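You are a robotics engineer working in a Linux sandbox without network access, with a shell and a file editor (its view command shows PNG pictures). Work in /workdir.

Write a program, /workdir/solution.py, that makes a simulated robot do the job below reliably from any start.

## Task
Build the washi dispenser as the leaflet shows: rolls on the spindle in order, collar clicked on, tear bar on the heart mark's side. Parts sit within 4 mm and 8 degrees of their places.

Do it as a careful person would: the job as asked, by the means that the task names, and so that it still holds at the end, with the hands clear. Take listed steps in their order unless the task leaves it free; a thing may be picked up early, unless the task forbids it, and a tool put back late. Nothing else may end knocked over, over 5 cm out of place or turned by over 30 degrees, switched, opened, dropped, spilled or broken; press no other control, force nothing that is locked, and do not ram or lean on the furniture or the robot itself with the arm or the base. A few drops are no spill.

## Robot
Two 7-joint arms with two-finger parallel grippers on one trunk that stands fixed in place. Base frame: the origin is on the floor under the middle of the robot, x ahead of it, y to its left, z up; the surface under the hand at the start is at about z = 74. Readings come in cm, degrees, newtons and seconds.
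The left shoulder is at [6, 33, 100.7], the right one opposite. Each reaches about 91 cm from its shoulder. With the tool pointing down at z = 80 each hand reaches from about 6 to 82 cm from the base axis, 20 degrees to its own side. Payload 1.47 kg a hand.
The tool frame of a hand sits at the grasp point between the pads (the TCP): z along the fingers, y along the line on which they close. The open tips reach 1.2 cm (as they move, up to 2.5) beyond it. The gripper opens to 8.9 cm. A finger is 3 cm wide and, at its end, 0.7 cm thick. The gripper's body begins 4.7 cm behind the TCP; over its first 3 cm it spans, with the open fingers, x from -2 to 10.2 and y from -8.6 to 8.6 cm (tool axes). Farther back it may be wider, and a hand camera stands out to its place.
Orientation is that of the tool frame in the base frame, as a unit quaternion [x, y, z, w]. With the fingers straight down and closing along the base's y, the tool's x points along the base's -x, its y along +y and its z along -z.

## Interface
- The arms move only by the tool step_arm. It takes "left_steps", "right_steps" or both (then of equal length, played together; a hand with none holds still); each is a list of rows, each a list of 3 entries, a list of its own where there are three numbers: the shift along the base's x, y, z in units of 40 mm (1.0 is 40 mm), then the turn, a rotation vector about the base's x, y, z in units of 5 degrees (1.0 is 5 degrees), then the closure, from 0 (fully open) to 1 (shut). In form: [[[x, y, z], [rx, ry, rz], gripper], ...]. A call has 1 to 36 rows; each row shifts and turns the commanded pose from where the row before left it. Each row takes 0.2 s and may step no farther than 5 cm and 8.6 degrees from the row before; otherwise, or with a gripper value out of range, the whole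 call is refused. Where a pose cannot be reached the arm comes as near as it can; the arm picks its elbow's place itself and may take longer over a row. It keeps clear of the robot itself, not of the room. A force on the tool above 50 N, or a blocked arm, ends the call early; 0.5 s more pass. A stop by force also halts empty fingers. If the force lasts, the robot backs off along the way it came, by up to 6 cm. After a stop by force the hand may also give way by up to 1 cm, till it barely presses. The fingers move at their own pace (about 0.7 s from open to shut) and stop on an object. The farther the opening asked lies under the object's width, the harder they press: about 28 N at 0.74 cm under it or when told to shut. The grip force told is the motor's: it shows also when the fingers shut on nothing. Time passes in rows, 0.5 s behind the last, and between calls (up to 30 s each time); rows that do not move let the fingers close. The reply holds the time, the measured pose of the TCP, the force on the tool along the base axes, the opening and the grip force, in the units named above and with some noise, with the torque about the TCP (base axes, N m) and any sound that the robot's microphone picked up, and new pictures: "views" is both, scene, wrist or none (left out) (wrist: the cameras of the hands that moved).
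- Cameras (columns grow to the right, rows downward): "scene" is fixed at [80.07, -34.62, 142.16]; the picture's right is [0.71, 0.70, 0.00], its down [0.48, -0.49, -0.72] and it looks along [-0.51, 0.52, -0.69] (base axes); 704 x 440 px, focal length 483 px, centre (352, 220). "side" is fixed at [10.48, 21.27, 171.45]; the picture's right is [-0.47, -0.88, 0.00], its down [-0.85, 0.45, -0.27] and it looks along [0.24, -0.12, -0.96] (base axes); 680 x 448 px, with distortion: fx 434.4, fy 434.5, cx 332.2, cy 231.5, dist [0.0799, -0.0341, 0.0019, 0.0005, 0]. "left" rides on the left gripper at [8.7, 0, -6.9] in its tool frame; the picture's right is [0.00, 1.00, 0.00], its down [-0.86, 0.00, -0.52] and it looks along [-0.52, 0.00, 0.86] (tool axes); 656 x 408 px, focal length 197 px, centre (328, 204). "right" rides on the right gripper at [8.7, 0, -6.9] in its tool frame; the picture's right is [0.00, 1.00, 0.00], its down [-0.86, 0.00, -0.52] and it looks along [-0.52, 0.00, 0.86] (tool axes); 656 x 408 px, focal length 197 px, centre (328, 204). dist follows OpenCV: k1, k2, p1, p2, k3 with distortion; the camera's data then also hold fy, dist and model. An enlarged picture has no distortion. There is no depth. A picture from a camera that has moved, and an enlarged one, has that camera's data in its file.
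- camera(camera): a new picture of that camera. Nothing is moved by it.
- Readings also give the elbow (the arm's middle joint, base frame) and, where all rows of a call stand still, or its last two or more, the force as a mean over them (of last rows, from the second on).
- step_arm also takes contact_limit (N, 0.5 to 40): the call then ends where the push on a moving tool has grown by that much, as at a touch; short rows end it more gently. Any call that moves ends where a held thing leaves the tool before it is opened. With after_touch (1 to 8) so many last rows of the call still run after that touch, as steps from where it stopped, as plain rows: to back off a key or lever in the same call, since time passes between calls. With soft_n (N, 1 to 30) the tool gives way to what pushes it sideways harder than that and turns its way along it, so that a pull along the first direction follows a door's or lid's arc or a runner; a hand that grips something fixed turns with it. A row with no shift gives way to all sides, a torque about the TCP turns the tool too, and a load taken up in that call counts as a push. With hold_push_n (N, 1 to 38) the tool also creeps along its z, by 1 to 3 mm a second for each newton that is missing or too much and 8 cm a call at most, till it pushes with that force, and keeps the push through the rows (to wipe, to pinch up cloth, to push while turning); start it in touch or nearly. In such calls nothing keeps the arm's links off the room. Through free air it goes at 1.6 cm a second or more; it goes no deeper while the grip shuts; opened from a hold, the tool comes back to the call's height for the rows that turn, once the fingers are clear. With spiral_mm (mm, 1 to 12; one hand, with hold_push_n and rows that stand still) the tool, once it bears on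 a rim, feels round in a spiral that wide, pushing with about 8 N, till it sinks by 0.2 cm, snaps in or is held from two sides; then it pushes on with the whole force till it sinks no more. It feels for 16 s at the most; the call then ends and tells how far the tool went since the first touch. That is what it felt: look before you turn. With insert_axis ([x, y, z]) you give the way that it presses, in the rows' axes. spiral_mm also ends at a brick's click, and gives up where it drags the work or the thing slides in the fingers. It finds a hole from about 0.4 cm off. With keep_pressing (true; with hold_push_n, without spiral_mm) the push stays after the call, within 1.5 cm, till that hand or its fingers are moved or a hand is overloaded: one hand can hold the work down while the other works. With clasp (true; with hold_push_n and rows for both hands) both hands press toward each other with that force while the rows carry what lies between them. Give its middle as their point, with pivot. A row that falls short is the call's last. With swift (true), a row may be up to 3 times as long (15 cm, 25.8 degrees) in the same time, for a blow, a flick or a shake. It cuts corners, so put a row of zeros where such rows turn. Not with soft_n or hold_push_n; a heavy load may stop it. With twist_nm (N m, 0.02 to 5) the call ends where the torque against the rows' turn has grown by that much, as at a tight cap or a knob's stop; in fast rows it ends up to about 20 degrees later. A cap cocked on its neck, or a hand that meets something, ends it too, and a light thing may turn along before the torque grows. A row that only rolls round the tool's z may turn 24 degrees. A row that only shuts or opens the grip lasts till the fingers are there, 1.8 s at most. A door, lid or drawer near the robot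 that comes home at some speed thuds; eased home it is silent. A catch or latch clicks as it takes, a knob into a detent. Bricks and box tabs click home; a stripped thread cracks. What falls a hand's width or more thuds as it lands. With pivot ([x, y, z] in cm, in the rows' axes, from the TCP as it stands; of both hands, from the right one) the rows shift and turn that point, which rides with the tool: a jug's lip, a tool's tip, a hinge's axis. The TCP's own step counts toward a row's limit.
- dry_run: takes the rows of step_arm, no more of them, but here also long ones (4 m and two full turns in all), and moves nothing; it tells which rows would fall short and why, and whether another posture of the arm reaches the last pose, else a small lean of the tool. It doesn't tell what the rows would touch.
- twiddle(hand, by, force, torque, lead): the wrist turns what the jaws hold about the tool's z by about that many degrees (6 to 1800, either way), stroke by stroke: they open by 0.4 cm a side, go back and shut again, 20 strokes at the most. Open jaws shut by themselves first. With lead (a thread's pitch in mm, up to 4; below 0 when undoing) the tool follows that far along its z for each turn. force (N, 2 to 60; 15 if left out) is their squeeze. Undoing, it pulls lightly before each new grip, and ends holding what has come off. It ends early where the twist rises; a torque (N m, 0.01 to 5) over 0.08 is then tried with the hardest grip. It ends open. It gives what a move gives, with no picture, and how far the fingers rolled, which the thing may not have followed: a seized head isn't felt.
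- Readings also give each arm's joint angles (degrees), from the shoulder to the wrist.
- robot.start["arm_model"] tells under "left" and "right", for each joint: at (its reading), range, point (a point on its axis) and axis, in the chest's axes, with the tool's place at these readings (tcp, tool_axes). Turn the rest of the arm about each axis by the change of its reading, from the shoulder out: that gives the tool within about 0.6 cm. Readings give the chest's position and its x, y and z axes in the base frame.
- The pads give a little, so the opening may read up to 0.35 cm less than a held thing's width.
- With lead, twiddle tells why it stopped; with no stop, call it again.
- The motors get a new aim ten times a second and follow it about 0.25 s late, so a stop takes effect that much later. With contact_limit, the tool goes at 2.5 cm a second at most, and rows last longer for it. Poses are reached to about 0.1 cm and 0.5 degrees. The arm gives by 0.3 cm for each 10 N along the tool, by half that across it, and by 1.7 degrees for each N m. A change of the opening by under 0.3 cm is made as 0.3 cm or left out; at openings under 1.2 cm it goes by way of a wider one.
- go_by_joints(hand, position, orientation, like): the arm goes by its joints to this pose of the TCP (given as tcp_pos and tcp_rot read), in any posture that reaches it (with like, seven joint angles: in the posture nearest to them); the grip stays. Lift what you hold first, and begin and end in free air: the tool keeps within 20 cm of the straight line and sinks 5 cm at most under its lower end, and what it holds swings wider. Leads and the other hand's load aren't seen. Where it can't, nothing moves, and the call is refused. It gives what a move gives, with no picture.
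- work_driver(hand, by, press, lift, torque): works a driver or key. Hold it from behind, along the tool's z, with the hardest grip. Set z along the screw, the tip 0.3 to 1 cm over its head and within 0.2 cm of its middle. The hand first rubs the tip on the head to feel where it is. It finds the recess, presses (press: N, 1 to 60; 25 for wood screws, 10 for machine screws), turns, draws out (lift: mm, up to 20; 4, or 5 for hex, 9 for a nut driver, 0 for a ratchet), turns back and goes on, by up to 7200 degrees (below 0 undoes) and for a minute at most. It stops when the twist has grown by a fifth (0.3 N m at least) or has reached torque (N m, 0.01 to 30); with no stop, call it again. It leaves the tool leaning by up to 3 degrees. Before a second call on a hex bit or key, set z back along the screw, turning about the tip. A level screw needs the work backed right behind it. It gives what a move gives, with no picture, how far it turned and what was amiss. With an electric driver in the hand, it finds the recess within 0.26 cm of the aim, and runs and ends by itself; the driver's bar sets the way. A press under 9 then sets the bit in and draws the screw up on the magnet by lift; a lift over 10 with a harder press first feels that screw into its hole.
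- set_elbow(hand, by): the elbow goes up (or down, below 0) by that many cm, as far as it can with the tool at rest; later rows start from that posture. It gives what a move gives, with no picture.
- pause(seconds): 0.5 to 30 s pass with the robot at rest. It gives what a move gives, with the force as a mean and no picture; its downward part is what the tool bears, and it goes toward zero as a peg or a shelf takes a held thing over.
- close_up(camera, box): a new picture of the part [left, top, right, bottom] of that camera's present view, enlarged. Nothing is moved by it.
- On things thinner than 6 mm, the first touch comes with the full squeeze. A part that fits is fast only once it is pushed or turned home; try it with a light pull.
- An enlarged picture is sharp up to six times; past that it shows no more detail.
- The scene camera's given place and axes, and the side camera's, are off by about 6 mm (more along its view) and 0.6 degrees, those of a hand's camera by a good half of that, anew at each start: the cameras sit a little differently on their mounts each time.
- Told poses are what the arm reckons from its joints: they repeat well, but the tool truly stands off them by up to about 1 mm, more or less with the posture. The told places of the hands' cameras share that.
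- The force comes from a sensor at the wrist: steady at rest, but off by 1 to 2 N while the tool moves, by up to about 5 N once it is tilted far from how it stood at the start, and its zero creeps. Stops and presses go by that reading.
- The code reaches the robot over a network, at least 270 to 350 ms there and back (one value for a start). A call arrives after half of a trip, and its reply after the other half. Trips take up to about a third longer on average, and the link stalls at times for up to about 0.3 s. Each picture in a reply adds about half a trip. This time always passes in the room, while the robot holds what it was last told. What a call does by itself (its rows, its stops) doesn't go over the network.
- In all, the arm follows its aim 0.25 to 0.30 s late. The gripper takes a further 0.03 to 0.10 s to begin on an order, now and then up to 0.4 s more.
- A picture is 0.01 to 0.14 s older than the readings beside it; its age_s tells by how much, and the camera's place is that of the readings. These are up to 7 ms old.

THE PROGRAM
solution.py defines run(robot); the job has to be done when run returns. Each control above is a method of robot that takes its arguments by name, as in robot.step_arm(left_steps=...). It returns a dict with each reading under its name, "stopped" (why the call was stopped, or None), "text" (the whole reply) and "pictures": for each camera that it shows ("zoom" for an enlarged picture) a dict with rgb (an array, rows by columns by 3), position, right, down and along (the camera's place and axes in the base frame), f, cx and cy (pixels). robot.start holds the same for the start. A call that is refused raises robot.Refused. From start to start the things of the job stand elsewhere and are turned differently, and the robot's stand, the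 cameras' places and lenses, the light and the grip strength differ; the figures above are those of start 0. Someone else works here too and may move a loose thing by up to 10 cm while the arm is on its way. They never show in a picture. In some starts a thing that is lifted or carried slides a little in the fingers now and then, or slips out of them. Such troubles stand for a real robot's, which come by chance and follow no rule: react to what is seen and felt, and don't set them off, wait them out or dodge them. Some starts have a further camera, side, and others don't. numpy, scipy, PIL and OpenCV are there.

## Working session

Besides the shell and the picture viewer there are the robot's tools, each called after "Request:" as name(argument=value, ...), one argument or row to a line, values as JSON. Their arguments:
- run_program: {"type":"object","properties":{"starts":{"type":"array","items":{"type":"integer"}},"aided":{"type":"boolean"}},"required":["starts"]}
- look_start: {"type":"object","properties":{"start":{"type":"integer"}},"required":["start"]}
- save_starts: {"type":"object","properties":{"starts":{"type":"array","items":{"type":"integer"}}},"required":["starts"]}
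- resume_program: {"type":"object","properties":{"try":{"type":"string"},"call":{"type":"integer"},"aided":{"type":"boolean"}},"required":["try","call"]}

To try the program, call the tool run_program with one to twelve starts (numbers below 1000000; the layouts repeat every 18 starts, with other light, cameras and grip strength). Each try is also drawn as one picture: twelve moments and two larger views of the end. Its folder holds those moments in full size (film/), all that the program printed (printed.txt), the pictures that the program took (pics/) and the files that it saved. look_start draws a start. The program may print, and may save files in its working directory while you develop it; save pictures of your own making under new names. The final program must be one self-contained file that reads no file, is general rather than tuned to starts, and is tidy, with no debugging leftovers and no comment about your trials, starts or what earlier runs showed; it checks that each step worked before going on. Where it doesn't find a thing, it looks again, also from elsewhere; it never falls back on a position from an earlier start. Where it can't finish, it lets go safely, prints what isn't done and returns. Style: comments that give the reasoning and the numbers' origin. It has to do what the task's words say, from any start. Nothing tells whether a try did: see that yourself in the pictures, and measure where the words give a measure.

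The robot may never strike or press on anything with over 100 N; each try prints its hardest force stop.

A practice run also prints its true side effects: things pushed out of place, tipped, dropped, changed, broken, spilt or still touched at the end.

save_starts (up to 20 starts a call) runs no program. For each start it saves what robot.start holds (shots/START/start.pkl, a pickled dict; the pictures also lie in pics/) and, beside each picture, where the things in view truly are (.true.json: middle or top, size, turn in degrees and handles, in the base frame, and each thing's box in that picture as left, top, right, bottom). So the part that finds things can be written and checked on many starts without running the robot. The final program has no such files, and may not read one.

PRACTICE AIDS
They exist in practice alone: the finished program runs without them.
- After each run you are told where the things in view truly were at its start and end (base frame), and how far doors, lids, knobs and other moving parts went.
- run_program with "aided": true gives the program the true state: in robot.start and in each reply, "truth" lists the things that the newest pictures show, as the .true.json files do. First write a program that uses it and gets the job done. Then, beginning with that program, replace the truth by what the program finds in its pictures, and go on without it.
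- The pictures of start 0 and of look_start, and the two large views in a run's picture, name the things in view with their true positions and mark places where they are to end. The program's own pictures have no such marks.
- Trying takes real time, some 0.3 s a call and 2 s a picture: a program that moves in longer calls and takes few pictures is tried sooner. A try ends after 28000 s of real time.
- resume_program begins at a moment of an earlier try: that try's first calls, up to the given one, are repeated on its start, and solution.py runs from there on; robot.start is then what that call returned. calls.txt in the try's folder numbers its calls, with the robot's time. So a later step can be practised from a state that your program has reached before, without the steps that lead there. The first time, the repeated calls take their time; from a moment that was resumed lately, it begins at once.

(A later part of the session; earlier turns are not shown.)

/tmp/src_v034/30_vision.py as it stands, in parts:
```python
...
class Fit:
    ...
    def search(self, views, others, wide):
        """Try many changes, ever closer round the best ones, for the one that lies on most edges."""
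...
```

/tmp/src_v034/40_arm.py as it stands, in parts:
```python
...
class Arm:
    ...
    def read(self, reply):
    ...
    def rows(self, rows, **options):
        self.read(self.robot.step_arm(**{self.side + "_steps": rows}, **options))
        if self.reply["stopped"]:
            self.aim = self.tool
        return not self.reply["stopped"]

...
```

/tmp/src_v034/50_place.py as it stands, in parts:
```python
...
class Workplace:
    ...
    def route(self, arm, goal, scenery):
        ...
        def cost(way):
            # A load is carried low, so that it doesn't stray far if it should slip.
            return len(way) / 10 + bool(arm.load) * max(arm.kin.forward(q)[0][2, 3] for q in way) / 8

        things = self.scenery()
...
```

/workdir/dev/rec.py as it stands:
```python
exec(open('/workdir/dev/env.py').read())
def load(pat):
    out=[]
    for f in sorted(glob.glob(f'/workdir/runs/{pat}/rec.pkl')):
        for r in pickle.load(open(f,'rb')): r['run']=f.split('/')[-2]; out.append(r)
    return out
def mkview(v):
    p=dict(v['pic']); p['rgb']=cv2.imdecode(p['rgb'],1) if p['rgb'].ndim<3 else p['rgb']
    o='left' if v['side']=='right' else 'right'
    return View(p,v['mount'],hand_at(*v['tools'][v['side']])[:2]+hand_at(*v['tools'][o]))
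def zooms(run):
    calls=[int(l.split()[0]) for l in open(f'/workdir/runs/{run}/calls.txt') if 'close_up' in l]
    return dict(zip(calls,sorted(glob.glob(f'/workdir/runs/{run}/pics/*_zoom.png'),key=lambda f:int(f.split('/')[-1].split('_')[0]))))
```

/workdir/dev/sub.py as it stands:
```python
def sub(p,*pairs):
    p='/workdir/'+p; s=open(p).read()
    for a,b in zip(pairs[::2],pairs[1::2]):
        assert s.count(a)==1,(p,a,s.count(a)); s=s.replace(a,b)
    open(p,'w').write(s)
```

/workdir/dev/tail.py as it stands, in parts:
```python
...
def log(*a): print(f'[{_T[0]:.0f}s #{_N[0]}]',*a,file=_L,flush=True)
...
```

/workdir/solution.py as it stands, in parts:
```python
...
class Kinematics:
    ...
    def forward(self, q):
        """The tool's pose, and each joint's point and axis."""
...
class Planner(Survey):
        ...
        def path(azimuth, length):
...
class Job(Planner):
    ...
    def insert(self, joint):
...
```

View /workdir/runs/034_start439/film/11_4087s.png

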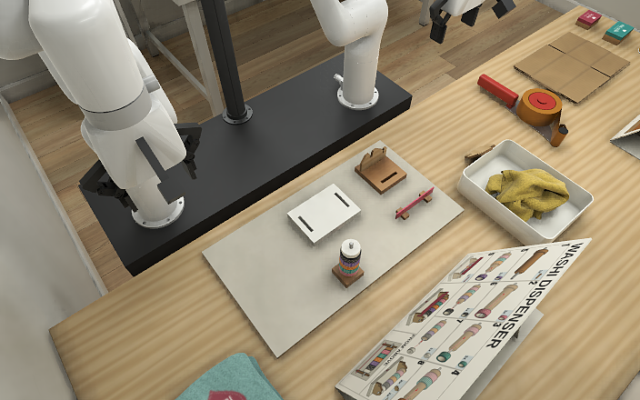

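```bash
cd /workdir; cat > dev/offboard.py <<'E'
import re,sys,glob,numpy as np,collections
n=collections.Counter(); rows=[]
for f in sorted(sum([glob.glob(f'runs/{r}_*/log.txt') for r in sys.argv[1:]],[])):
    L=open(f).read().split('\n'); last={}
    i=0
    while i<len(L):
        l=L[i]
        m=re.search(r'ROUTE (left|right) (.+?) (\d) top',l)
        if m and m[2]!='-':
            side=m[1]; pts=[last.get(side)]; j=i+1
            while j<len(L) and len(pts)<=int(m[3]):
                s=re.search(r'swing %s \[([^\]]*)\]'%side,L[j])
                if not s: break
                pts.append(np.array(s[1].split(),float)); j+=1
            if len(pts)>2 and pts[0] is not None:
                P=np.array(pts); ln=np.linalg.norm(np.diff(P[:,:2],axis=0),axis=1).sum()-np.linalg.norm(P[-1,:2]-P[0,:2])
                n[m[2],'long' if ln>8 else 'short']+=1
                if ln>8: rows.append((f[5:17],m[2],round(ln),P.round().astype(int).tolist()))
            else: n[m[2],'direct']+=1
        s=re.search(r'(?:swing|line) (left|right) \[([^\]]*)\]',l)
        if s: last[s[1]]=np.array(s[2].split(),float)
        i+=1
for k in sorted(n): print(k,n[k])
for r in rows[:45]: print(*r)
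E
python3 dev/offboard.py 033 034; cat dev/t408b.py; sed -n 1,60p dev/tail.py
```

```text
('black roll', 'direct') 3
('black roll', 'long') 4
('black roll', 'short') 20
('collar', 'direct') 1
('collar', 'long') 10
('collar', 'short') 14
('first cheek', 'direct') 2
('first cheek', 'long') 20
('first cheek', 'short') 3
('orange roll', 'direct') 5
('orange roll', 'long') 9
('orange roll', 'short') 12
('pink roll', 'long') 4
('pink roll', 'short') 20
('purple roll', 'long') 11
('purple roll', 'short') 13
('second cheek', 'direct') 3
('second cheek', 'short') 23
('spindle', 'direct') 4
('spindle', 'long') 9
('spindle', 'short') 36
('teal roll', 'direct') 2
('teal roll', 'long') 7
('teal roll', 'short') 18
('tear bar', 'direct') 4
('tear bar', 'short') 23
033_start422 teal roll 21 [[52, -15, 84], [44, -23, 89], [49, 1, 93]]
033_start422 purple roll 12 [[31, -5, 84], [31, 7, 89], [49, 2, 93]]
033_start422 collar 19 [[49, -5, 84], [37, -5, 89], [49, 2, 94]]
033_start422 first cheek 24 [[36, 26, 88], [36, 38, 93], [34, 1, 85]]
033_start430 collar 23 [[50, 3, 84], [50, 15, 89], [54, -4, 94]]
033_start430 first cheek 24 [[41, 22, 88], [41, 33, 93], [39, -3, 85]]
033_start431 orange roll 9 [[38, -9, 84], [38, 3, 89], [59, 1, 93]]
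033_start431 purple roll 22 [[55, 6, 84], [55, 18, 89], [59, 2, 93]]
033_start431 first cheek 24 [[46, 26, 88], [46, 38, 93], [44, 1, 85]]
033_start431 spindle 20 [[59, 3, 89], [68, 11, 94], [46, 7, 96], [46, 7, 87]]
033_start432 purple roll 14 [[52, -11, 84], [39, -11, 89], [49, 7, 93]]
033_start432 collar 18 [[53, 1, 84], [62, 9, 89], [49, 6, 94]]
033_start432 first cheek 24 [[36, 31, 88], [36, 43, 93], [34, 7, 85]]
033_start433 pink roll 17 [[62, -20, 84], [50, -20, 89], [64, -3, 93]]
033_start433 first cheek 16 [[51, 22, 88], [63, 22, 93], [49, -3, 85]]
033_start434 pink roll 13 [[33, -13, 84], [33, -1, 89], [59, -8, 93]]
033_start434 teal roll 17 [[55, -26, 84], [43, -26, 89], [59, -8, 93]]
033_start434 orange roll 12 [[66, 0, 84], [68, 6, 93], [59, -9, 93]]
033_start434 first cheek 16 [[46, 17, 88], [58, 17, 93], [44, -9, 85]]
033_start434 spindle 24 [[59, -8, 89], [71, -8, 93], [46, -3, 96], [46, -3, 87]]
033_start435 purple roll 21 [[56, -20, 84], [44, -20, 90], [64, -8, 93]]
033_start435 first cheek 22 [[51, 17, 88], [60, 25, 93], [49, -9, 85]]
033_start435 spindle 20 [[63, -8, 89], [72, 1, 94], [51, -3, 96], [51, -3, 87]]
033_start436 spindle 13 [[43, 0, 85], [43, 0, 90], [46, 8, 90], [48, -4, 90], [48, -4, 84]]
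033_start436 orange roll 23 [[52, -9, 84], [52, -21, 89], [49, -3, 93]]
033_start436 collar 20 [[45, 6, 84], [54, 14, 89], [49, -3, 94]]
033_start436 first cheek 24 [[36, 21, 88], [36, 33, 93], [34, -4, 85]]
033_start440 teal roll 21 [[52, -15, 84], [44, -23, 89], [49, 1, 93]]
033_start440 purple roll 12 [[31, -5, 84], [30, 7, 89], [49, 2, 93]]
033_start440 first cheek 24 [[36, 26, 88], [36, 38, 93], [34, 2, 85]]
033_start451 pink roll 17 [[62, -20, 84], [50, -20, 89], [64, -3, 93]]
033_start451 first cheek 15 [[51, 22, 88], [63, 22, 93], [49, -4, 85]]
033_start453 purple roll 21 [[56, -19, 84], [44, -19, 89], [64, -8, 93]]
033_start453 first cheek 22 [[51, 17, 88], [60, 25, 93], [49, -9, 85]]
033_start453 spindle 20 [[63, -8, 89], [72, 1, 94], [51, -3, 96], [51, -3, 87]]
033_start458 teal roll 21 [[52, -15, 84], [44, -23, 89], [49, 2, 93]]
033_start458 purple roll 12 [[31, -4, 84], [31, 7, 89], [49, 1, 93]]
033_start458 collar 19 [[49, -5, 84], [61, -5, 89], [49, 1, 94]]
033_start458 first cheek 24 [[36, 26, 88], [36, 38, 93], [34, 2, 85]]
034_start436 orange roll 23 [[52, -9, 84], [52, -21, 89], [49, -3, 93]]
034_start436 collar 20 [[45, 6, 84], [53, 14, 89], [49, -3, 94]]
034_start436 first cheek 24 [[36, 21, 88], [36, 33, 93], [34, -4, 85]]
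034_start437 purple roll 10 [[56, -11, 84], [56, -17, 93], [49, -3, 93]]
034_start437 first cheek 24 [[36, 21, 88], [36, 33, 93], [34, -4, 85]]
034_start438 teal roll 16 [[53, -26, 84], [41, -27, 89], [54, -9, 93]]
exec(open('/workdir/dev/rec.py').read())
import sys
from multiprocessing import Pool
def one(s):
    st=pickle.load(open(f'shots/{s}/start.pkl','rb'))
    class Rb: start=st
    job=Job(Rb)
    try: job.find_board()
    except Exception as e: return f'{s} board {e!r}'
    out=f'{s} {s%18} board {job.board.pose[:2,3].round()}'
    for arm in job.arms[::-1]:
        t=time.time()
        way=job.route(arm,arm.rest,job.scenery()+[(UNSEEN,np.eye(4))])
        if way is None: out+=f' | {arm.side} NONE'; continue
        m=min(job.room(arm,q,job.scenery(),job.other(arm).joints) for a,b in zip([arm.joints]+way,way) for q in np.linspace(a,b,20))
        out+=f' | {arm.side} n{len(way)} room {m:.1f} {time.time()-t:.1f}s'
        arm.joints=arm.rest; arm.tool=arm.kin.forward(arm.rest)[0]
    return out
S=[int(a) for a in sys.argv[1:]] or sorted(int(p.split('/')[1]) for p in glob.glob('shots/*/start.pkl'))
with Pool(6) as p:
    for r in p.imap(one,S): print(r,flush=True)


# ---- dev only
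import pickle,time,os,re,traceback
np.set_printoptions(precision=2,suppress=True,linewidth=200)
_L=open('log.txt','w'); _N=[0]; _T=[0]; _t0=time.time(); _REC=[]
def log(*a): print(f'[{_T[0]:.0f}s #{_N[0]}]',*a,file=_L,flush=True)
class Proxy:
    def __init__(s,r): s._r=r; s.start=r.start; s.Refused=r.Refused
    def __getattr__(s,n):
        f=getattr(s._r,n)
        def g(**k):
            _N[0]+=1; r=f(**k); _T[0]=r.get('time',_T[0])
            t=r['text']
            if n in('step_arm','go_by_joints','pause'):
                x=[l for l in t.split('\n') if not re.match(r'(time|left_|right_|chest|left joints|right joints|stopped in row \d+ \(\w+ hand\): the force on the tool changed)',l) and l.strip()]
                if x: log('  TEXT',n,x)
            if n=='close_up': s.last=r['pictures']['zoom']
            return r
        return g
def _overlay(view,items,others=(),text=''):
    im=np.uint8(view.rgb[:,:,::-1]).copy()
    for sh,T in items:
        for u in view.trace(sh,T,[o for o in others if o[0] is not sh]+[o for o in items if o[0] is not sh])[1]: cv2.circle(im,tuple(int(a) for a in np.round(u*8)),6,(0,255,0),-1,shift=3)
    cv2.putText(im,text,(4,400),0,.55,(0,0,255),2)
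    return im
def wrap(cls,name):
    def deco(f):
        old=getattr(cls,name); setattr(cls,name,lambda s,*a,**k:f(old,s,*a,**k))
    return deco
@wrap(Arm,'line')
def _(old,s,T,*a,**k):
    r=old(s,T,*a,**k); log('  line',s.side,T[:3,3],'err',s.tool[:3,3]-T[:3,3],rotvec(s.tool[:3,:3]@T[:3,:3].T),'F',s.reply[s.side+'_ft_force'],'w',s.width,str(s.reply['stopped'] or '')[:18]); return r
@wrap(Arm,'swing_to')
def _(old,s,q,*a,**k):
    r=old(s,q,*a,**k); log('  swing',s.side,s.tool[:3,3],np.degrees(s.joints).round(),'dq',np.degrees(np.abs(s.joints-q).max()).round(1)); return r
@wrap(Arm,'open_to')
def _(old,s,w):
    r=old(s,w); log('  open',s.side,round(w,2),'->',s.width,s.reply[s.side+'_gripper_force'],'F',s.reply[s.side+'_ft_force']); return r
_V=[]
@wrap(Workplace,'look')
def _(old,s,arm,*a,**k):
    v=old(s,arm,*a,**k); v.n=_N[0]; v.rec=dict(pic={**s.robot.last,'rgb':cv2.imencode('.jpg',s.robot.last['rgb'],[1,97])[1]},side=arm.side,mount=arm.mount,tools={x.side:(x.tool,x.width) for x in s.arms}); _V.append(v); del _V[:-3]; return v
@wrap(Survey,'examine')
def _(old,s,arm,part,guess,*a,**k):
    f,v=old(s,arm,part,guess,*a,**k)
    log('examine',part.name,round(f.score,2),f.count,f.pose[:3,3],f.pose[:3,2],'d',np.array(apart(f.pose,guess)))
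    cv2.imwrite(f'o{v.n:03d}_{part.name.split()[0]}.jpg',_overlay(v,[(part.shape,f.pose)],s.screens_of(part),f'{v.n} {part.name} {f.score:.2f}'))
    _REC.append(dict(what='examine',name=part.name,n=v.n,view=v.rec,pose=f.pose,guess=guess,score=f.score))
    return f,v
@wrap(Job,'sight')
def _(old,s,joint,V,*x):
    p0,h0=joint.part.pose,joint.host.pose; held=[a.side for a in s.arms if a.load is joint.part]
    a,b=old(s,joint,V,*x)
    g=joint.part.kind.nearest(a.pose,b.pose@joint.place)
    log('sight' if held else 'CONFIRM',joint.part.name,len(V),round(a.score,2),a.count,a.change,'| host',round(b.score,2),b.count,b.change,'| obs',[(v.pose-v.told@v.rec['mount'])[:3,3] for v in V][1:],'' if held else ('ERR',(a.pose-g)[:3,3],round(apart(a.pose,g)[1],1)))
    for v in V: cv2.imwrite(f'o{v.n:03d}_{"sight" if held else "conf"}.jpg',_overlay(v,[(a.shape,a.pose),(joint.host.shape,b.pose)],s.screens_of(joint.host,joint.part),f'{v.n} {joint.part.name} {a.score:.2f} {b.score:.2f}'))
    _REC.append(dict(what='sight',held=held,name=joint.part.name,hostname=joint.host.name,n=V[0].n,views=[v.rec for v in V],pose=a.pose,host=b.pose,guess=p0,hostguess=h0,place=joint.place,score=(a.score,b.score)))
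    return a,b
@wrap(Planner,'plan_pick')
```

```bash
cd /workdir; python3 - <<'E'
import sys; sys.path.insert(0,'dev')
from sub import sub
sub('src/50_place.py','''            # A load is carried low, so that it doesn't stray far if it should slip.
            return len(way) / 10 + bool(arm.load) * max(arm.kin.forward(q)[0][2, 3] for q in way) / 8
''','''            # A load is carried low and by a short way, so that it stays on the board if it should slip.
            stops = np.array([arm.kin.forward(q)[0][:3, 3] for q in [arm.joints] + way])
            length = np.linalg.norm(np.diff(stops[:, :2], axis=0), axis=1).sum()
            return len(way) / 10 + bool(arm.load) * (stops[1:, 2].max() / 8 + length / 10)
''')
E
./mk.sh; python3 -c "import ast;ast.parse(open('/workdir/solution.py').read())"
```

```text
(no output)
```

Request:
run_program(
  starts=[439,473,474,475,476,477,478,479,480,481,482,483],
)

```text
start 439: the program ran to its end; ended at 753 s after 374 calls; force stops 0; side effects: none; picture: runs/035_start439/film.png
truly, at the start (base frame, cm): dispenser cheek middle [30.2, 16.4, 78.7], turned -90.0 degrees; dispenser cheek middle [36.2, 16.4, 78.7], turned -90.0 degrees; tear bar middle [45.7, 16.0, 76.5], turned -90.0 degrees; roll spindle middle [44.1, -3.5, 76.7], turned -41.0 degrees; washi roll middle [28.0, -28.3, 75.8], turned -4.0 degrees; washi roll middle [52.8, -15.0, 75.8], turned -93.0 degrees; washi roll middle [38.4, -27.1, 75.8], turned -134.0 degrees; washi roll middle [25.3, 0.7, 75.8], turned -80.0 degrees; washi roll middle [45.2, -17.0, 75.8], turned 130.0 degrees; spindle collar middle [23.9, -17.6, 75.5], turned -77.0 degrees; dispenser base middle [34.2, -3.0, 76.0], turned -90.0 degrees; dispenser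 kit board middle [39.2, -3.0, 75.4], turned -90.0 degrees; folded teal t-shirt middle [58.2, -43.4, 77.0], turned -89.0 degrees; folded teal t-shirt middle [58.8, -42.8, 75.0], turned -91.0 degrees; dispenser leaflet middle [73.4, -3.9, 87.3], turned -86.0 degrees
truly, at the end (base frame, cm): dispenser cheek middle [34.3, 2.6, 79.0], turned 0.0 degrees; dispenser cheek middle [34.3, -8.6, 79.0], turned 0.0 degrees; tear bar middle [31.2, -3.0, 80.3], turned -90.0 degrees; roll spindle middle [35.6, -3.0, 81.0], turned 0.0 degrees; washi roll middle [35.6, 0.1, 81.0], turned 0.0 degrees; washi roll middle [35.6, -1.4, 81.0], turned 180.0 degrees; washi roll middle [35.6, -3.1, 81.0], turned 180.0 degrees; washi roll middle [35.6, -4.6, 81.0], turned 180.0 degrees; washi roll middle [35.6, -6.2, 81.0], turned 0.0 degrees; spindle collar middle [35.6, -7.5, 81.0], turned 180.0 degrees; folded teal t-shirt middle [58.2, -43.4, 77.0], turned -89.0 degrees; yellow t-shirt middle [61.3, 38.3, 77.7], its own corners (two of the hem, then the upper outer ends) [[62.8, 33.5, 74.5], [56.8, 35.2, 74.6], [52.6, 38.1, 74.5], [62.6, 41.8, 74.6]], the middle of its top edge [56.8, 36.5, 79.1], 18% lying open; t-shirt basket middle [60.2, 38.0, 77.2], turned 0.0 degrees; folded teal t-shirt middle [58.8, -42.8, 75.0], turned -91.0 degrees
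The dispenser is built.

start 473: the program ran to its end; ended at 785 s after 395 calls; force stops 0; side effects: none; picture: runs/035_start473/film.png
truly, at the start (base frame, cm): dispenser cheek middle [30.2, 21.4, 78.7], turned -90.0 degrees; dispenser cheek middle [36.2, 21.4, 78.7], turned -90.0 degrees; tear bar middle [45.7, 21.0, 76.5], turned -90.0 degrees; roll spindle middle [41.1, 16.6, 76.7], turned 176.0 degrees; washi roll middle [52.4, -18.2, 75.8], turned -170.0 degrees; washi roll middle [31.9, -22.7, 75.8], turned -17.0 degrees; washi roll middle [45.6, 2.4, 75.8], turned 179.0 degrees; washi roll middle [55.0, -11.2, 75.5], turned -24.0 degrees; washi roll middle [39.5, -10.1, 75.8], turned 78.0 degrees; spindle collar middle [26.2, -10.2, 75.6], turned -23.0 degrees; dispenser kit board middle [39.2, 2.0, 75.4], turned -90.0 degrees; dispenser base middle [34.2, 2.0, 76.0], turned -90.0 degrees; folded teal t-shirt middle [58.2, -38.4, 77.0], turned -89.0 degrees; folded teal t-shirt middle [58.8, -37.8, 75.0], turned -91.0 degrees; yellow t-shirt middle [61.3, 43.3, 77.7], its own corners (two of the hem, then the upper outer ends) [[62.8, 38.5, 74.5], [56.8, 40.2, 74.6], [52.6, 43.1, 74.5], [62.6, 46.8, 74.6]], the middle of its top edge [56.8, 41.5, 79.1], 18% lying open; t-shirt basket middle [60.2, 43.0, 77.2], turned 0.0 degrees
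truly, at the end (base frame, cm): dispenser cheek middle [34.3, 7.5, 79.0], turned 0.0 degrees; dispenser cheek middle [34.3, -3.6, 79.0], turned 0.0 degrees; tear bar middle [31.2, 2.0, 80.3], turned -90.0 degrees; roll spindle middle [35.6, 1.9, 81.0], turned 180.0 degrees; washi roll middle [35.6, 5.1, 81.0], turned 180.0 degrees; washi roll middle [35.6, 3.3, 81.0], turned 180.0 degrees; washi roll middle [35.6, 1.8, 81.0], turned 180.0 degrees; washi roll middle [35.6, 0.3, 81.0], turned 0.0 degrees; washi roll middle [35.6, -1.2, 81.0], turned 180.0 degrees; spindle collar middle [35.6, -2.6, 81.0], turned 0.0 degrees; folded teal t-shirt middle [58.2, -38.4, 77.0], turned -89.0 degrees; folded teal t-shirt middle [58.8, -37.8, 75.0], turned -91.0 degrees; yellow t-shirt middle [61.3, 43.3, 77.7], its own corners (two of the hem, then the upper outer ends) [[62.8, 38.5, 74.5], [56.8, 40.2, 74.6], [52.6, 43.1, 74.5], [62.6, 46.8, 74.6]], the middle of its top edge [56.8, 41.5, 79.1], 18% lying open
The dispenser is built.

start 474: the program ran to its end; ended at 787 s after 388 calls; force stops 0; side effects: none; picture: runs/035_start474/film.png
truly, at the start (base frame, cm): dispenser cheek middle [35.2, 16.4, 78.7], turned -90.0 degrees; dispenser cheek middle [41.2, 16.4, 78.7], turned -90.0 degrees; tear bar middle [50.7, 16.0, 76.5], turned -90.0 degrees; roll spindle middle [57.1, -3.9, 76.5], turned -96.0 degrees; washi roll middle [31.2, -24.7, 75.8], turned 103.0 degrees; washi roll middle [52.9, -26.4, 75.8], turned -42.0 degrees; washi roll middle [28.4, -2.9, 75.5], turned 41.0 degrees; washi roll middle [55.5, -16.9, 75.8], turned 7.0 degrees; washi roll middle [48.3, -14.7, 75.8], turned -40.0 degrees; spindle collar middle [30.1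, 7.1, 75.6], turned 143.0 degrees; dispenser base middle [39.2, -3.0, 76.0], turned -90.0 degrees; dispenser kit board middle [44.2, -3.0, 75.4], turned -90.0 degrees; yellow t-shirt middle [66.3, 38.3, 77.7], its own corners (two of the hem, then the upper outer ends) [[67.8, 33.5, 74.5], [61.8, 35.2, 74.6], [57.6, 38.1, 74.5], [67.6, 41.8, 74.6]], the middle of its top edge [61.8, 36.5, 79.1], 18% lying open; t-shirt basket middle [65.2, 38.0, 77.2], turned 0.0 degrees; dispenser leaflet middle [77.3, -1.5, 87.3], turned -97.0 degrees
truly, at the end (base frame, cm): dispenser cheek middle [39.3, 2.6, 79.0], turned 0.0 degrees; dispenser cheek middle [39.3, -8.5, 79.0], turned 0.0 degrees; tear bar middle [36.2, -2.9, 80.3], turned -90.0 degrees; roll spindle middle [40.6, -2.9, 81.0], turned 0.0 degrees; washi roll middle [40.6, 0.3, 81.0], turned 0.0 degrees; washi roll middle [40.6, -1.2, 81.0], turned 0.0 degrees; washi roll middle [40.6, -3.0, 81.0], turned 180.0 degrees; washi roll middle [40.6, -4.5, 81.0], turned 0.0 degrees; washi roll middle [40.6, -6.0, 81.0], turned 0.0 degrees; spindle collar middle [40.6, -7.4, 81.0], turned 0.0 degrees
The dispenser is built.

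start 475: the program ran to its end; ended at 1183 s after 618 calls; force stops 0; side effects: none; picture: runs/035_start475/film.png
truly, at the start (base frame, cm): dispenser cheek middle [30.2, 16.4, 78.7], turned -90.0 degrees; dispenser cheek middle [36.2, 16.4, 78.7], turned -90.0 degrees; tear bar middle [45.7, 16.0, 76.5], turned -90.0 degrees; roll spindle middle [44.1, -3.5, 76.7], turned -41.0 degrees; washi roll middle [28.0, -28.3, 75.8], turned -4.0 degrees; washi roll middle [52.8, -15.0, 75.8], turned -93.0 degrees; washi roll middle [38.4, -27.1, 75.8], turned -134.0 degrees; washi roll middle [25.3, 0.7, 75.8], turned -80.0 degrees; washi roll middle [45.2, -17.0, 75.8], turned 130.0 degrees; spindle collar middle [23.9, -17.6, 75.5], turned -77.0 degrees; dispenser kit board middle [39.2, -3.0, 75.4], turned -90.0 degrees; dispenser base middle [34.2, -3.0, 76.0], turned -90.0 degrees; dispenser leaflet middle [73.4, -3.9, 87.3], turned -86.0 degrees; yellow t-shirt middle [61.3, 38.3, 77.7], its own corners (two of the hem, then the upper outer ends) [[62.8, 33.5, 74.5], [56.8, 35.2, 74.6], [52.6, 38.1, 74.5], [62.6, 41.8, 74.6]], the middle of its top edge [56.8, 36.5, 79.1], 18% lying open; t-shirt basket middle [60.2, 38.0, 77.2], turned 0.0 degrees; folded teal t-shirt middle [58.2, -43.4, 77.0], turned -89.0 degrees
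truly, at the end (base frame, cm): dispenser cheek middle [34.3, 2.6, 79.0], turned 0.0 degrees; dispenser cheek middle [34.3, -8.5, 79.0], turned 0.0 degrees; tear bar middle [31.2, -3.0, 80.3], turned -90.0 degrees; roll spindle middle [35.6, -2.9, 81.0], turned 0.0 degrees; washi roll middle [35.6, 0.3, 81.0], turned 0.0 degrees; washi roll middle [35.6, -1.3, 81.0], turned -180.0 degrees; washi roll middle [35.6, -3.0, 81.0], turned -179.0 degrees; washi roll middle [35.6, -4.5, 81.0], turned -180.0 degrees; washi roll middle [35.6, -6.1, 81.0], turned 0.0 degrees; spindle collar middle [35.6, -7.4, 81.0], turned -180.0 degrees; folded teal t-shirt middle [58.2, -43.4, 77.0], turned -89.0 degrees; yellow t-shirt middle [61.3, 38.3, 77.7], its own corners (two of the hem, then the upper outer ends) [[62.8, 33.5, 74.5], [56.8, 35.2, 74.6], [52.6, 38.1, 74.5], [62.6, 41.8, 74.6]], the middle of its top edge [56.8, 36.5, 79.1], 18% lying open; t-shirt basket middle [60.2, 38.0, 77.2], turned 0.0 degrees; folded teal t-shirt middle [58.8, -42.8, 75.0], turned -91.0 degrees
the pink roll isn't seen in its place
The dispenser is built.

start 476: the program ran to its end; ended at 859 s after 428 calls; force stops 0; side effects: none; picture: runs/035_start476/film.png
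truly, at the start (base frame, cm): dispenser cheek middle [30.2, 26.4, 78.7], turned -90.0 degrees; dispenser cheek middle [36.2, 26.4, 78.7], turned -90.0 degrees; tear bar middle [45.7, 26.0, 76.5], turned -90.0 degrees; roll spindle middle [58.8, 26.8, 75.6], turned 8.0 degrees; washi roll middle [37.0, -14.6, 75.8], turned 60.0 degrees; washi roll middle [52.4, -14.5, 75.8], turned 177.0 degrees; washi roll middle [27.0, -18.7, 75.8], turned 120.0 degrees; washi roll middle [30.7, -4.6, 75.8], turned 152.0 degrees; washi roll middle [48.4, 6.7, 75.8], turned 15.0 degrees; spindle collar middle [48.8, -4.9, 75.6], turned 110.0 degrees; yellow t-shirt middle [61.3, 48.3, 77.7], its own corners (two of the hem, then the upper outer ends) [[62.8, 43.5, 74.5], [56.8, 45.2, 74.6], [52.6, 48.1, 74.5], [62.6, 51.8, 74.6]], the middle of its top edge [56.8, 46.5, 79.1], 18% lying open; folded teal t-shirt middle [58.2, -33.4, 77.0], turned -89.0 degrees; t-shirt basket middle [60.2, 48.0, 77.2], turned 0.0 degrees; dispenser base middle [34.2, 7.0, 76.0], turned -90.0 degrees; folded teal t-shirt middle [58.8, -32.8, 75.0], turned -91.0 degrees; dispenser kit board middle [39.2, 7.0, 75.4], turned -90.0 degrees
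truly, at the end (base frame, cm): dispenser cheek middle [34.3, 12.5, 79.0], turned 0.0 degrees; dispenser cheek middle [34.3, 1.5, 79.0], turned 0.0 degrees; tear bar middle [31.2, 7.0, 80.3], turned -90.0 degrees; roll spindle middle [35.7, 7.0, 81.0], turned 0.0 degrees; washi roll middle [35.6, 10.1, 81.0], turned -180.0 degrees; washi roll middle [35.7, 8.3, 81.0], turned -180.0 degrees; washi roll middle [35.7, 6.8, 81.0], turned -180.0 degrees; washi roll middle [35.7, 5.3, 81.0], turned -180.0 degrees; washi roll middle [35.7, 3.8, 81.0], turned 0.0 degrees; spindle collar middle [35.7, 2.5, 81.0], turned -180.0 degrees; folded teal t-shirt middle [58.2, -33.4, 77.0], turned -89.0 degrees; dispenser base middle [34.2, 7.0, 76.0], turned -90.0 degrees; dispenser kit board middle [39.2, 7.0, 75.4], turned -90.0 degrees; folded teal t-shirt middle [58.8, -32.8, 75.0], turned -91.0 degrees
the spindle is no longer where it was
the first cheek has left the fingers
The dispenser is built.

start 477: the program ran to its end; ended at 739 s after 374 calls; force stops 0; side effects: none; picture: runs/035_start477/film.png
truly, at the start (base frame, cm): dispenser cheek middle [40.2, 26.4, 78.7], turned -90.0 degrees; dispenser cheek middle [46.2, 26.4, 78.7], turned -90.0 degrees; tear bar middle [55.7, 26.0, 76.5], turned -90.0 degrees; roll spindle middle [55.9, 15.4, 76.7], turned -105.0 degrees; washi roll middle [37.2, -19.2, 75.8], turned -38.0 degrees; washi roll middle [63.9, -5.2, 75.8], turned -71.0 degrees; washi roll middle [34.4, 9.0, 75.8], turned 129.0 degrees; washi roll middle [34.3, -8.9, 75.8], turned -175.0 degrees; washi roll middle [56.6, 7.3, 75.8], turned 176.0 degrees; spindle collar middle [53.2, -8.9, 75.6], turned -112.0 degrees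; dispenser base middle [44.2, 7.0, 76.0], turned -90.0 degrees; dispenser kit board middle [49.2, 7.0, 75.4], turned -90.0 degrees; yellow t-shirt middle [71.3, 48.3, 77.7], its own corners (two of the hem, then the upper outer ends) [[72.8, 43.5, 74.5], [66.8, 45.2, 74.6], [62.6, 48.1, 74.5], [72.6, 51.8, 74.6]], the middle of its top edge [66.8, 46.5, 79.1], 18% lying open; t-shirt basket middle [70.2, 48.0, 77.2], turned 0.0 degrees
truly, at the end (base frame, cm): dispenser cheek middle [44.3, 12.5, 79.0], turned 0.0 degrees; dispenser cheek middle [44.3, 1.4, 79.0], turned 0.0 degrees; tear bar middle [41.2, 6.9, 80.3], turned -90.0 degrees; roll spindle middle [45.7, 7.0, 81.0], turned 180.0 degrees; washi roll middle [45.7, 10.2, 81.0], turned 0.0 degrees; washi roll middle [45.7, 8.4, 81.0], turned 0.0 degrees; washi roll middle [45.7, 6.9, 81.0], turned 180.0 degrees; washi roll middle [45.6, 5.4, 81.0], turned 180.0 degrees; washi roll middle [45.6, 3.9, 81.0], turned 180.0 degrees; spindle collar middle [45.6, 2.5, 81.0], turned 180.0 degrees; dispenser base middle [44.2, 7.0, 76.0], turned -90.0 degrees
The dispenser is built.

start 478: the program ran to its end; ended at 763 s after 377 calls; force stops 0; side effects: none; picture: runs/035_start478/film.png
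truly, at the start (base frame, cm): dispenser cheek middle [30.2, 16.4, 78.7], turned -90.0 degrees; dispenser cheek middle [36.2, 16.4, 78.7], turned -90.0 degrees; tear bar middle [45.7, 16.0, 76.5], turned -90.0 degrees; roll spindle middle [45.8, -18.4, 76.7], turned 173.0 degrees; washi roll middle [39.0, -17.6, 75.8], turned 38.0 degrees; washi roll middle [52.9, -21.5, 75.8], turned 12.0 degrees; washi roll middle [34.4, -26.0, 75.8], turned 73.0 degrees; washi roll middle [25.6, -13.3, 75.8], turned 0.0 degrees; washi roll middle [24.9, -6.2, 75.8], turned 107.0 degrees; spindle collar middle [46.1, 2.5, 75.6], turned -149.0 degrees; dispenser kit board middle [39.2, -3.0, 75.4], turned -90.0 degrees; dispenser base middle [34.2, -3.0, 76.0], turned -90.0 degrees; yellow t-shirt middle [61.3, 38.3, 77.7], its own corners (two of the hem, then the upper outer ends) [[62.8, 33.5, 74.5], [56.8, 35.2, 74.6], [52.6, 38.1, 74.5], [62.6, 41.8, 74.6]], the middle of its top edge [56.8, 36.5, 79.1], 18% lying open; t-shirt basket middle [60.2, 38.0, 77.2], turned 0.0 degrees; dispenser leaflet middle [72.5, -4.9, 87.3], turned -102.0 degrees; folded teal t-shirt middle [58.2, -43.4, 77.0], turned -89.0 degrees
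truly, at the end (base frame, cm): dispenser cheek middle [34.3, 2.5, 79.0], turned 0.0 degrees; dispenser cheek middle [34.3, -8.6, 79.0], turned 0.0 degrees; tear bar middle [31.2, -3.0, 80.3], turned -90.0 degrees; roll spindle middle [35.6, -3.0, 81.0], turned -180.0 degrees; washi roll middle [35.6, 0.1, 81.0], turned 0.0 degrees; washi roll middle [35.6, -1.6, 81.0], turned 0.0 degrees; washi roll middle [35.6, -3.2, 81.0], turned 0.0 degrees; washi roll middle [35.6, -4.7, 81.0], turned -180.0 degrees; washi roll middle [35.6, -6.2, 81.0], turned -180.0 degrees; spindle collar middle [35.7, -7.5, 81.0], turned -180.0 degrees; folded teal t-shirt middle [58.2, -43.4, 77.0], turned -89.0 degrees; yellow t-shirt middle [61.3, 38.3, 77.7], its own corners (two of the hem, then the upper outer ends) [[62.8, 33.5, 74.5], [56.8, 35.2, 74.6], [52.6, 38.1, 74.5], [62.6, 41.8, 74.6]], the middle of its top edge [56.8, 36.5, 79.1], 18% lying open; t-shirt basket middle [60.2, 38.0, 77.2], turned 0.0 degrees; folded teal t-shirt middle [58.8, -42.8, 75.0], turned -91.0 degrees
The dispenser is built.

start 479: the program ran to its end; ended at 774 s after 395 calls; force stops 0; side effects: none; picture: runs/035_start479/film.png
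truly, at the start (base frame, cm): dispenser cheek middle [30.2, 31.4, 78.7], turned -90.0 degrees; dispenser cheek middle [36.2, 31.4, 78.7], turned -90.0 degrees; tear bar middle [45.7, 31.0, 76.5], turned -90.0 degrees; roll spindle middle [45.3, 20.2, 76.7], turned 87.0 degrees; washi roll middle [34.3, -12.3, 75.8], turned -14.0 degrees; washi roll middle [54.6, -8.1, 75.7], turned -46.0 degrees; washi roll middle [42.0, -15.4, 75.8], turned 46.0 degrees; washi roll middle [24.9, -5.6, 75.8], turned 175.0 degrees; washi roll middle [39.6, 0.4, 75.8], turned 124.0 degrees; spindle collar middle [25.8, 10.4, 75.6], turned 3.0 degrees; dispenser base middle [34.2, 12.0, 76.0], turned -90.0 degrees; dispenser kit board middle [39.2, 12.0, 75.4], turned -90.0 degrees; yellow t-shirt middle [61.4, 53.3, 77.7], its own corners (two of the hem, then the upper outer ends) [[62.8, 48.4, 74.5], [56.8, 50.2, 74.6], [52.7, 53.1, 74.5], [62.7, 56.8, 74.6]], the middle of its top edge [56.8, 51.5, 79.1], 18% lying open; folded teal t-shirt middle [58.2, -28.4, 77.0], turned -89.0 degrees; t-shirt basket middle [60.2, 53.0, 77.2], turned 0.0 degrees; folded teal t-shirt middle [58.8, -27.9, 75.0], turned -91.0 degrees
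truly, at the end (base frame, cm): dispenser cheek middle [34.3, 17.5, 79.0], turned 0.0 degrees; dispenser cheek middle [34.3, 6.4, 79.0], turned 0.0 degrees; tear bar middle [31.2, 12.0, 80.3], turned -90.0 degrees; roll spindle middle [35.6, 11.9, 81.0], turned -180.0 degrees; washi roll middle [35.6, 15.1, 81.0], turned 0.0 degrees; washi roll middle [35.6, 13.5, 81.0], turned -1.0 degrees; washi roll middle [35.6, 11.8, 81.0], turned 0.0 degrees; washi roll middle [35.6, 10.3, 81.0], turned -180.0 degrees; washi roll middle [35.6, 8.8, 81.0], turned -180.0 degrees; spindle collar middle [35.6, 7.4, 81.0], turned 0.0 degrees; dispenser base middle [34.2, 12.0, 76.0], turned -90.0 degrees; dispenser kit board middle [39.2, 12.0, 75.4], turned -90.0 degrees; folded teal t-shirt middle [58.2, -28.4, 77.0], turned -89.0 degrees; folded teal t-shirt middle [58.8, -27.9, 75.0], turned -91.0 degrees
The dispenser is built.

start 480: the program ran to its end; ended at 836 s after 428 calls; force stops 0; side effects: none; picture: runs/035_start480/film.png
truly, at the start (base frame, cm): dispenser cheek middle [30.2, 31.4, 78.7], turned -90.0 degrees; dispenser cheek middle [36.2, 31.4, 78.7], turned -90.0 degrees; tear bar middle [45.7, 31.0, 76.5], turned -90.0 degrees; roll spindle middle [52.0, 26.6, 76.7], turned -166.0 degrees; washi roll middle [29.2, -11.5, 75.8], turned -90.0 degrees; washi roll middle [42.8, -12.4, 75.8], turned 77.0 degrees; washi roll middle [26.9, -3.4, 75.8], turned -40.0 degrees; washi roll middle [24.4, 13.1, 75.8], turned 0.0 degrees; washi roll middle [48.7, -0.6, 75.8], turned -128.0 degrees; spindle collar middle [49.6, 17.2, 75.6], turned 74.0 degrees; yellow t-shirt middle [61.3, 53.3, 77.7], its own corners (two of the hem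, then the upper outer ends) [[62.8, 48.5, 74.5], [56.8, 50.2, 74.6], [52.6, 53.1, 74.5], [62.6, 56.8, 74.6]], the middle of its top edge [56.8, 51.5, 79.1], 18% lying open; t-shirt basket middle [60.2, 53.0, 77.2], turned 0.0 degrees; dispenser base middle [34.2, 12.0, 76.0], turned -90.0 degrees; dispenser leaflet middle [68.9, 18.2, 87.3], turned -84.0 degrees; dispenser kit board middle [39.2, 12.0, 75.4], turned -90.0 degrees; folded teal t-shirt middle [58.2, -28.4, 77.0], turned -89.0 degrees
truly, at the end (base frame, cm): dispenser cheek middle [34.3, 17.6, 79.0], turned 0.0 degrees; dispenser cheek middle [34.3, 6.4, 79.0], turned 0.0 degrees; tear bar middle [31.2, 12.0, 80.3], turned -90.0 degrees; roll spindle middle [35.6, 12.0, 81.0], turned 180.0 degrees; washi roll middle [35.6, 15.1, 81.0], turned 0.0 degrees; washi roll middle [35.6, 13.6, 81.0], turned 180.0 degrees; washi roll middle [35.6, 11.8, 81.0], turned 0.0 degrees; washi roll middle [35.6, 10.3, 81.0], turned 180.0 degrees; washi roll middle [35.6, 8.8, 81.0], turned 0.0 degrees; spindle collar middle [35.6, 7.5, 81.0], turned 180.0 degrees; dispenser base middle [34.2, 12.0, 76.0], turned -90.0 degrees; dispenser kit board middle [39.2, 12.0, 75.4], turned -90.0 degrees; folded teal t-shirt middle [58.2, -28.4, 77.0], turned -89.0 degrees; folded teal t-shirt middle [58.8, -27.8, 75.0], turned -91.0 degrees
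the collar has left the fingers
The dispenser is built.

start 481: the program ran to its end; ended at 739 s after 378 calls; force stops 0; side effects: none; picture: runs/035_start481/film.png
truly, at the start (base frame, cm): dispenser cheek middle [30.2, 11.4, 78.7], turned -90.0 degrees; dispenser cheek middle [36.2, 11.4, 78.7], turned -90.0 degrees; tear bar middle [45.7, 11.0, 76.5], turned -90.0 degrees; roll spindle middle [36.3, -28.6, 76.7], turned -68.0 degrees; washi roll middle [25.4, -23.5, 75.8], turned 119.0 degrees; washi roll middle [23.8, -12.6, 75.7], turned -127.0 degrees; washi roll middle [44.6, -21.5, 75.8], turned -38.0 degrees; washi roll middle [24.5, 4.3, 75.8], turned 51.0 degrees; washi roll middle [52.7, -22.5, 75.8], turned -101.0 degrees; spindle collar middle [48.9, -6.7, 75.6], turned -33.0 degrees; dispenser kit board middle [39.2, -8.0, 75.4], turned -90.0 degrees; dispenser base middle [34.2, -8.0, 76.0], turned -90.0 degrees; folded teal t-shirt middle [58.2, -48.4, 77.0], turned -89.0 degrees; dispenser leaflet middle [72.4, -10.3, 87.3], turned -91.0 degrees; yellow t-shirt middle [61.3, 33.3, 77.7], its own corners (two of the hem, then the upper outer ends) [[62.8, 28.5, 74.5], [56.8, 30.2, 74.6], [52.6, 33.1, 74.5], [62.6, 36.8, 74.6]], the middle of its top edge [56.8, 31.5, 79.1], 18% lying open; folded teal t-shirt middle [58.8, -47.8, 75.0], turned -91.0 degrees
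truly, at the end (base frame, cm): dispenser cheek middle [34.3, -2.4, 79.0], turned 0.0 degrees; dispenser cheek middle [34.4, -13.5, 79.0], turned 0.0 degrees; tear bar middle [31.2, -8.0, 80.3], turned -90.0 degrees; roll spindle middle [35.6, -8.0, 81.0], turned 0.0 degrees; washi roll middle [35.6, -4.8, 81.0], turned -180.0 degrees; washi roll middle [35.6, -6.4, 81.0], turned -179.0 degrees; washi roll middle [35.6, -7.9, 81.0], turned 0.0 degrees; washi roll middle [35.6, -9.6, 81.0], turned 0.0 degrees; washi roll middle [35.6, -11.1, 81.0], turned -180.0 degrees; spindle collar middle [35.6, -12.5, 81.0], turned 0.0 degrees; dispenser base middle [34.2, -8.0, 76.0], turned -90.0 degrees; yellow t-shirt middle [61.3, 33.3, 77.7], its own corners (two of the hem, then the upper outer ends) [[62.8, 28.5, 74.5], [56.8, 30.2, 74.6], [52.6, 33.1, 74.5], [62.6, 36.8, 74.6]], the middle of its top edge [56.8, 31.5, 79.1], 18% lying open; t-shirt basket middle [60.2, 33.0, 77.2], turned 0.0 degrees; dispenser kit board middle [39.2, -8.0, 75.4], turned -90.0 degrees; folded teal t-shirt middle [58.2, -48.4, 77.0], turned -89.0 degrees
The dispenser is built.

start 482: the program ran to its end; ended at 752 s after 387 calls; force stops 0; side effects: none; picture: runs/035_start482/film.png
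truly, at the start (base frame, cm): dispenser cheek middle [30.2, 31.4, 78.7], turned -90.0 degrees; dispenser cheek middle [36.2, 31.4, 78.7], turned -90.0 degrees; tear bar middle [45.7, 31.0, 76.5], turned -90.0 degrees; roll spindle middle [42.6, -11.8, 76.7], turned 47.0 degrees; washi roll middle [30.9, -0.7, 75.8], turned -97.0 degrees; washi roll middle [52.9, -6.1, 75.8], turned 172.0 degrees; washi roll middle [53.6, 0.3, 75.8], turned 85.0 degrees; washi roll middle [23.2, -3.4, 75.5], turned 81.0 degrees; washi roll middle [52.5, 21.6, 75.8], turned -151.0 degrees; spindle collar middle [42.6, -1.8, 75.6], turned 16.0 degrees; yellow t-shirt middle [61.4, 53.3, 77.7], its own corners (two of the hem, then the upper outer ends) [[62.8, 48.4, 74.5], [56.8, 50.2, 74.6], [52.7, 53.1, 74.5], [62.7, 56.8, 74.6]], the middle of its top edge [56.8, 51.5, 79.1], 18% lying open; t-shirt basket middle [60.2, 53.0, 77.2], turned 0.0 degrees; dispenser base middle [34.2, 12.0, 76.0], turned -90.0 degrees; dispenser kit board middle [39.2, 12.0, 75.4], turned -90.0 degrees; dispenser leaflet middle [71.7, 14.1, 87.3], turned -93.0 degrees; folded teal t-shirt middle [58.2, -28.4, 77.0], turned -89.0 degrees
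truly, at the end (base frame, cm): dispenser cheek middle [34.3, 17.5, 79.0], turned 0.0 degrees; dispenser cheek middle [34.3, 6.4, 79.0], turned 0.0 degrees; tear bar middle [31.2, 11.9, 80.3], turned -90.0 degrees; roll spindle middle [35.6, 11.9, 81.0], turned 180.0 degrees; washi roll middle [35.6, 15.1, 81.0], turned 0.0 degrees; washi roll middle [35.6, 13.3, 81.0], turned 179.0 degrees; washi roll middle [35.6, 11.8, 81.0], turned 179.0 degrees; washi roll middle [35.6, 10.3, 81.0], turned 180.0 degrees; washi roll middle [35.6, 8.8, 81.0], turned 180.0 degrees; spindle collar middle [35.6, 7.4, 81.0], turned 0.0 degrees; dispenser base middle [34.2, 12.0, 76.0], turned -90.0 degrees; dispenser kit board middle [39.2, 12.0, 75.4], turned -90.0 degrees; folded teal t-shirt middle [58.2, -28.4, 77.0], turned -89.0 degrees; folded teal t-shirt middle [58.8, -27.9, 75.0], turned -91.0 degrees
The dispenser is built.

start 483: the program ran to its end; ended at 721 s after 372 calls; force stops 0; side effects: none; picture: runs/035_start483/film.png
truly, at the start (base frame, cm): dispenser cheek middle [45.2, 16.4, 78.7], turned -90.0 degrees; dispenser cheek middle [51.2, 16.4, 78.7], turned -90.0 degrees; tear bar middle [60.7, 16.0, 76.5], turned -90.0 degrees; roll spindle middle [58.9, 4.7, 76.7], turned 55.0 degrees; washi roll middle [42.0, -24.6, 75.8], turned 89.0 degrees; washi roll middle [55.7, -20.1, 75.8], turned 62.0 degrees; washi roll middle [65.8, -24.1, 75.8], turned 142.0 degrees; washi roll middle [44.3, -14.2, 75.8], turned 113.0 degrees; washi roll middle [59.9, -12.3, 75.8], turned 91.0 degrees; spindle collar middle [69.9, -15.3, 75.3], turned 117.0 degrees; dispenser base middle [49.2, -3.0, 76.0], turned -90.0 degrees; dispenser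 kit board middle [54.2, -3.0, 75.4], turned -90.0 degrees
truly, at the end (base frame, cm): dispenser cheek middle [49.3, 2.5, 79.0], turned 0.0 degrees; dispenser cheek middle [49.3, -8.6, 79.0], turned 0.0 degrees; tear bar middle [46.2, -3.1, 80.3], turned -90.0 degrees; roll spindle middle [50.6, -3.0, 81.0], turned 0.0 degrees; washi roll middle [50.6, 0.1, 81.0], turned 0.0 degrees; washi roll middle [50.6, -1.6, 81.0], turned 1.0 degrees; washi roll middle [50.6, -3.1, 81.0], turned -179.0 degrees; washi roll middle [50.6, -4.7, 81.0], turned 1.0 degrees; washi roll middle [50.6, -6.2, 81.0], turned 0.0 degrees; spindle collar middle [50.6, -7.6, 81.0], turned -180.0 degrees
The dispenser is built.
```

```bash
cd /workdir; python3 dev/offboard.py 035 | head -40; grep -n "TROUBLE" runs/035_start475/log.txt; awk '/STEP pink roll/{f=1} f{print} /TROUBLE/{if(f)exit}' runs/035_start475/log.txt | cut -c1-250
```

```text
('black roll', 'long') 1
('black roll', 'short') 11
('collar', 'direct') 1
('collar', 'long') 1
('collar', 'short') 11
('first cheek', 'direct') 4
('first cheek', 'short') 11
('orange roll', 'direct') 2
('orange roll', 'short') 11
('pink roll', 'direct') 1
('pink roll', 'short') 12
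('purple roll', 'short') 12
('second cheek', 'direct') 1
('second cheek', 'short') 12
('spindle', 'direct') 4
('spindle', 'long') 1
('spindle', 'short') 23
('teal roll', 'direct') 1
('teal roll', 'short') 13
('tear bar', 'direct') 1
('tear bar', 'short') 12
035_start483 spindle 16 [[59, 4, 85], [59, 5, 96], [74, -4, 90], [63, -9, 96]]
035_start483 black roll 23 [[60, -12, 84], [48, -12, 89], [64, -8, 93]]
035_start483 collar 18 [[71, -15, 84], [62, -24, 89], [64, -9, 96], [64, -9, 94]]
159:[203s #107] TROUBLE the pink roll isn't seen in its place
[154s #81] STEP pink roll
[154s #81] PLAN pink roll right [ 13. -14.   0. 154.  -1.  60.  -2.] w 4.2 G [-0.16  0.    2.19] [ 0.34  0.   -0.94] open 6.0 2.7s
[154s #81] ROUTE left - 1 top 110 mid 9 0.2s
[159s #82]   swing left [ 31.96  33.02 109.71] [  0. -42.  -0. 131.  -0.  91.   0.] dq 0.4
[159s #82] ROUTE right - 1 top 110 mid 9 0.1s
[161s #83]   swing right [ 30.06 -27.68  83.53] [ 13. -14.   0. 154.  -1.  61.  -2.] dq 0.4
[161s #84] examine pink roll 0.79 241 [ 27.98 -28.28  75.81] [ 0. -0.  1.] d [0.09 0.06]
[161s #84] colour pink roll
[164s #85]   line right [ 29.39 -27.91  81.69] err [ 0.03 -0.04  0.05] [ 0.08 -0.19  0.03] F [-0.4, -0.2, 0.4] w 6.01 
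[166s #86]   line right [ 28.07 -28.26  77.94] err [-0.02 -0.01  0.01] [ 0.08 -0.19  0.03] F [-0.3, -0.3, 0.5] w 6.01 
[169s #88]   open right 3.85 -> 3.96 5.6 F [-0.4, -0.2, 0.9]
[171s #89]   line right [ 28.05 -28.27  80.46] err [ 0.02 -0.02 -0.02] [ 0.01 -0.11  0.  ] F [-0.5, -0.2, 0.3] w 3.96 
[173s #90]   line right [ 28.05 -28.27  84.46] err [-0.01 -0.02  0.03] [ 0.24 -0.79  0.1 ] F [-0.3, -0.3, 0.1] w 3.96 
[173s #90] ROUTE right pink roll 2 top 94 mid 9 0.3s
[175s #91]   swing right [ 27.98 -28.31  90.01] [ 12. -28.   0. 153.  -1.  74.  -2.] dq 0.2
[178s #92]   swing right [49.16 -8.5  93.29] [ 36.  12.   1. 107. -20.  69. -59.] dq 1.6
[178s #92] ROUTE left - 1 top 110 mid 9 0.1s
[178s #92] ROUTE left - 1 top 110 mid 9 0.1s
[182s #93]   swing left [52.44  9.96 97.94] [ 10.   7.   3. 112.  38.  65.  75.] dq 2.8
[182s #95] sight pink roll 2 0.65 395 [ 0.07 -0.02 -0.05  0.23 -0.12 -0.09] | host 0.6 420 [-0.01  0.2  -0.12  0.06 -0.01  0.  ] | obs [array([-0.05,  0.2 ,  0.02])] 
[186s #96]   line right [49.22 -8.37 89.66] err [-0.01 -0.14  0.04] [ 0.15 -0.04 -0.11] F [0.0, 0.1, 0.4] w 3.96 
[188s #97]   line right [49.23 -8.23 89.06] err [ 0.05 -0.    0.07] [ 0.24 -0.11 -0.1 ] F [0.1, 0.2, 0.4] w 3.96 
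[191s #98]   line right [49.16 -8.36 87.86] err [0.01 0.05 0.07] [ 0.24 -0.11 -0.1 ] F [0.4, 0.2, 0.6] w 4.07 
[194s #100]   line right [49.16 -8.36 83.99] err [0.08 0.17 3.55] [ 0.15 -0.04 -0.11] F [0.0, 0.4, -0.4] w 4.03 stopped in row 4 (
[194s #100] LOWER pink roll True height 3.23125 off [0.02 0.18 3.45]
[196s #102]   open right 4.83 -> 4.82 0.0 F [0.1, 0.1, 0.3]
[200s #103]   line right [48.72 -6.75 92.3 ] err [-0.11 -0.09  0.07] [ 0.09 -0.07  0.02] F [0.1, 0.2, 0.4] w 4.82 
[203s #105]   open right 8.9 -> 8.86 0.1 F [0.1, 0.2, 0.3]
[203s #107] CONFIRM pink roll 2 0.13 273 [ 0.05  0.01  0.11  0.44 -0.92 -0.  ] | host 0.53 303 [ 0.01 -0.02 -0.05  0.55  0.08 -0.  ] | obs [array([-0.06,  0.02, -0.09])] ('ERR', array([ 0.01, -0.06,  0.16]), np.float64(1.5))
[203s #107] TROUBLE the pink roll isn't seen in its place
```

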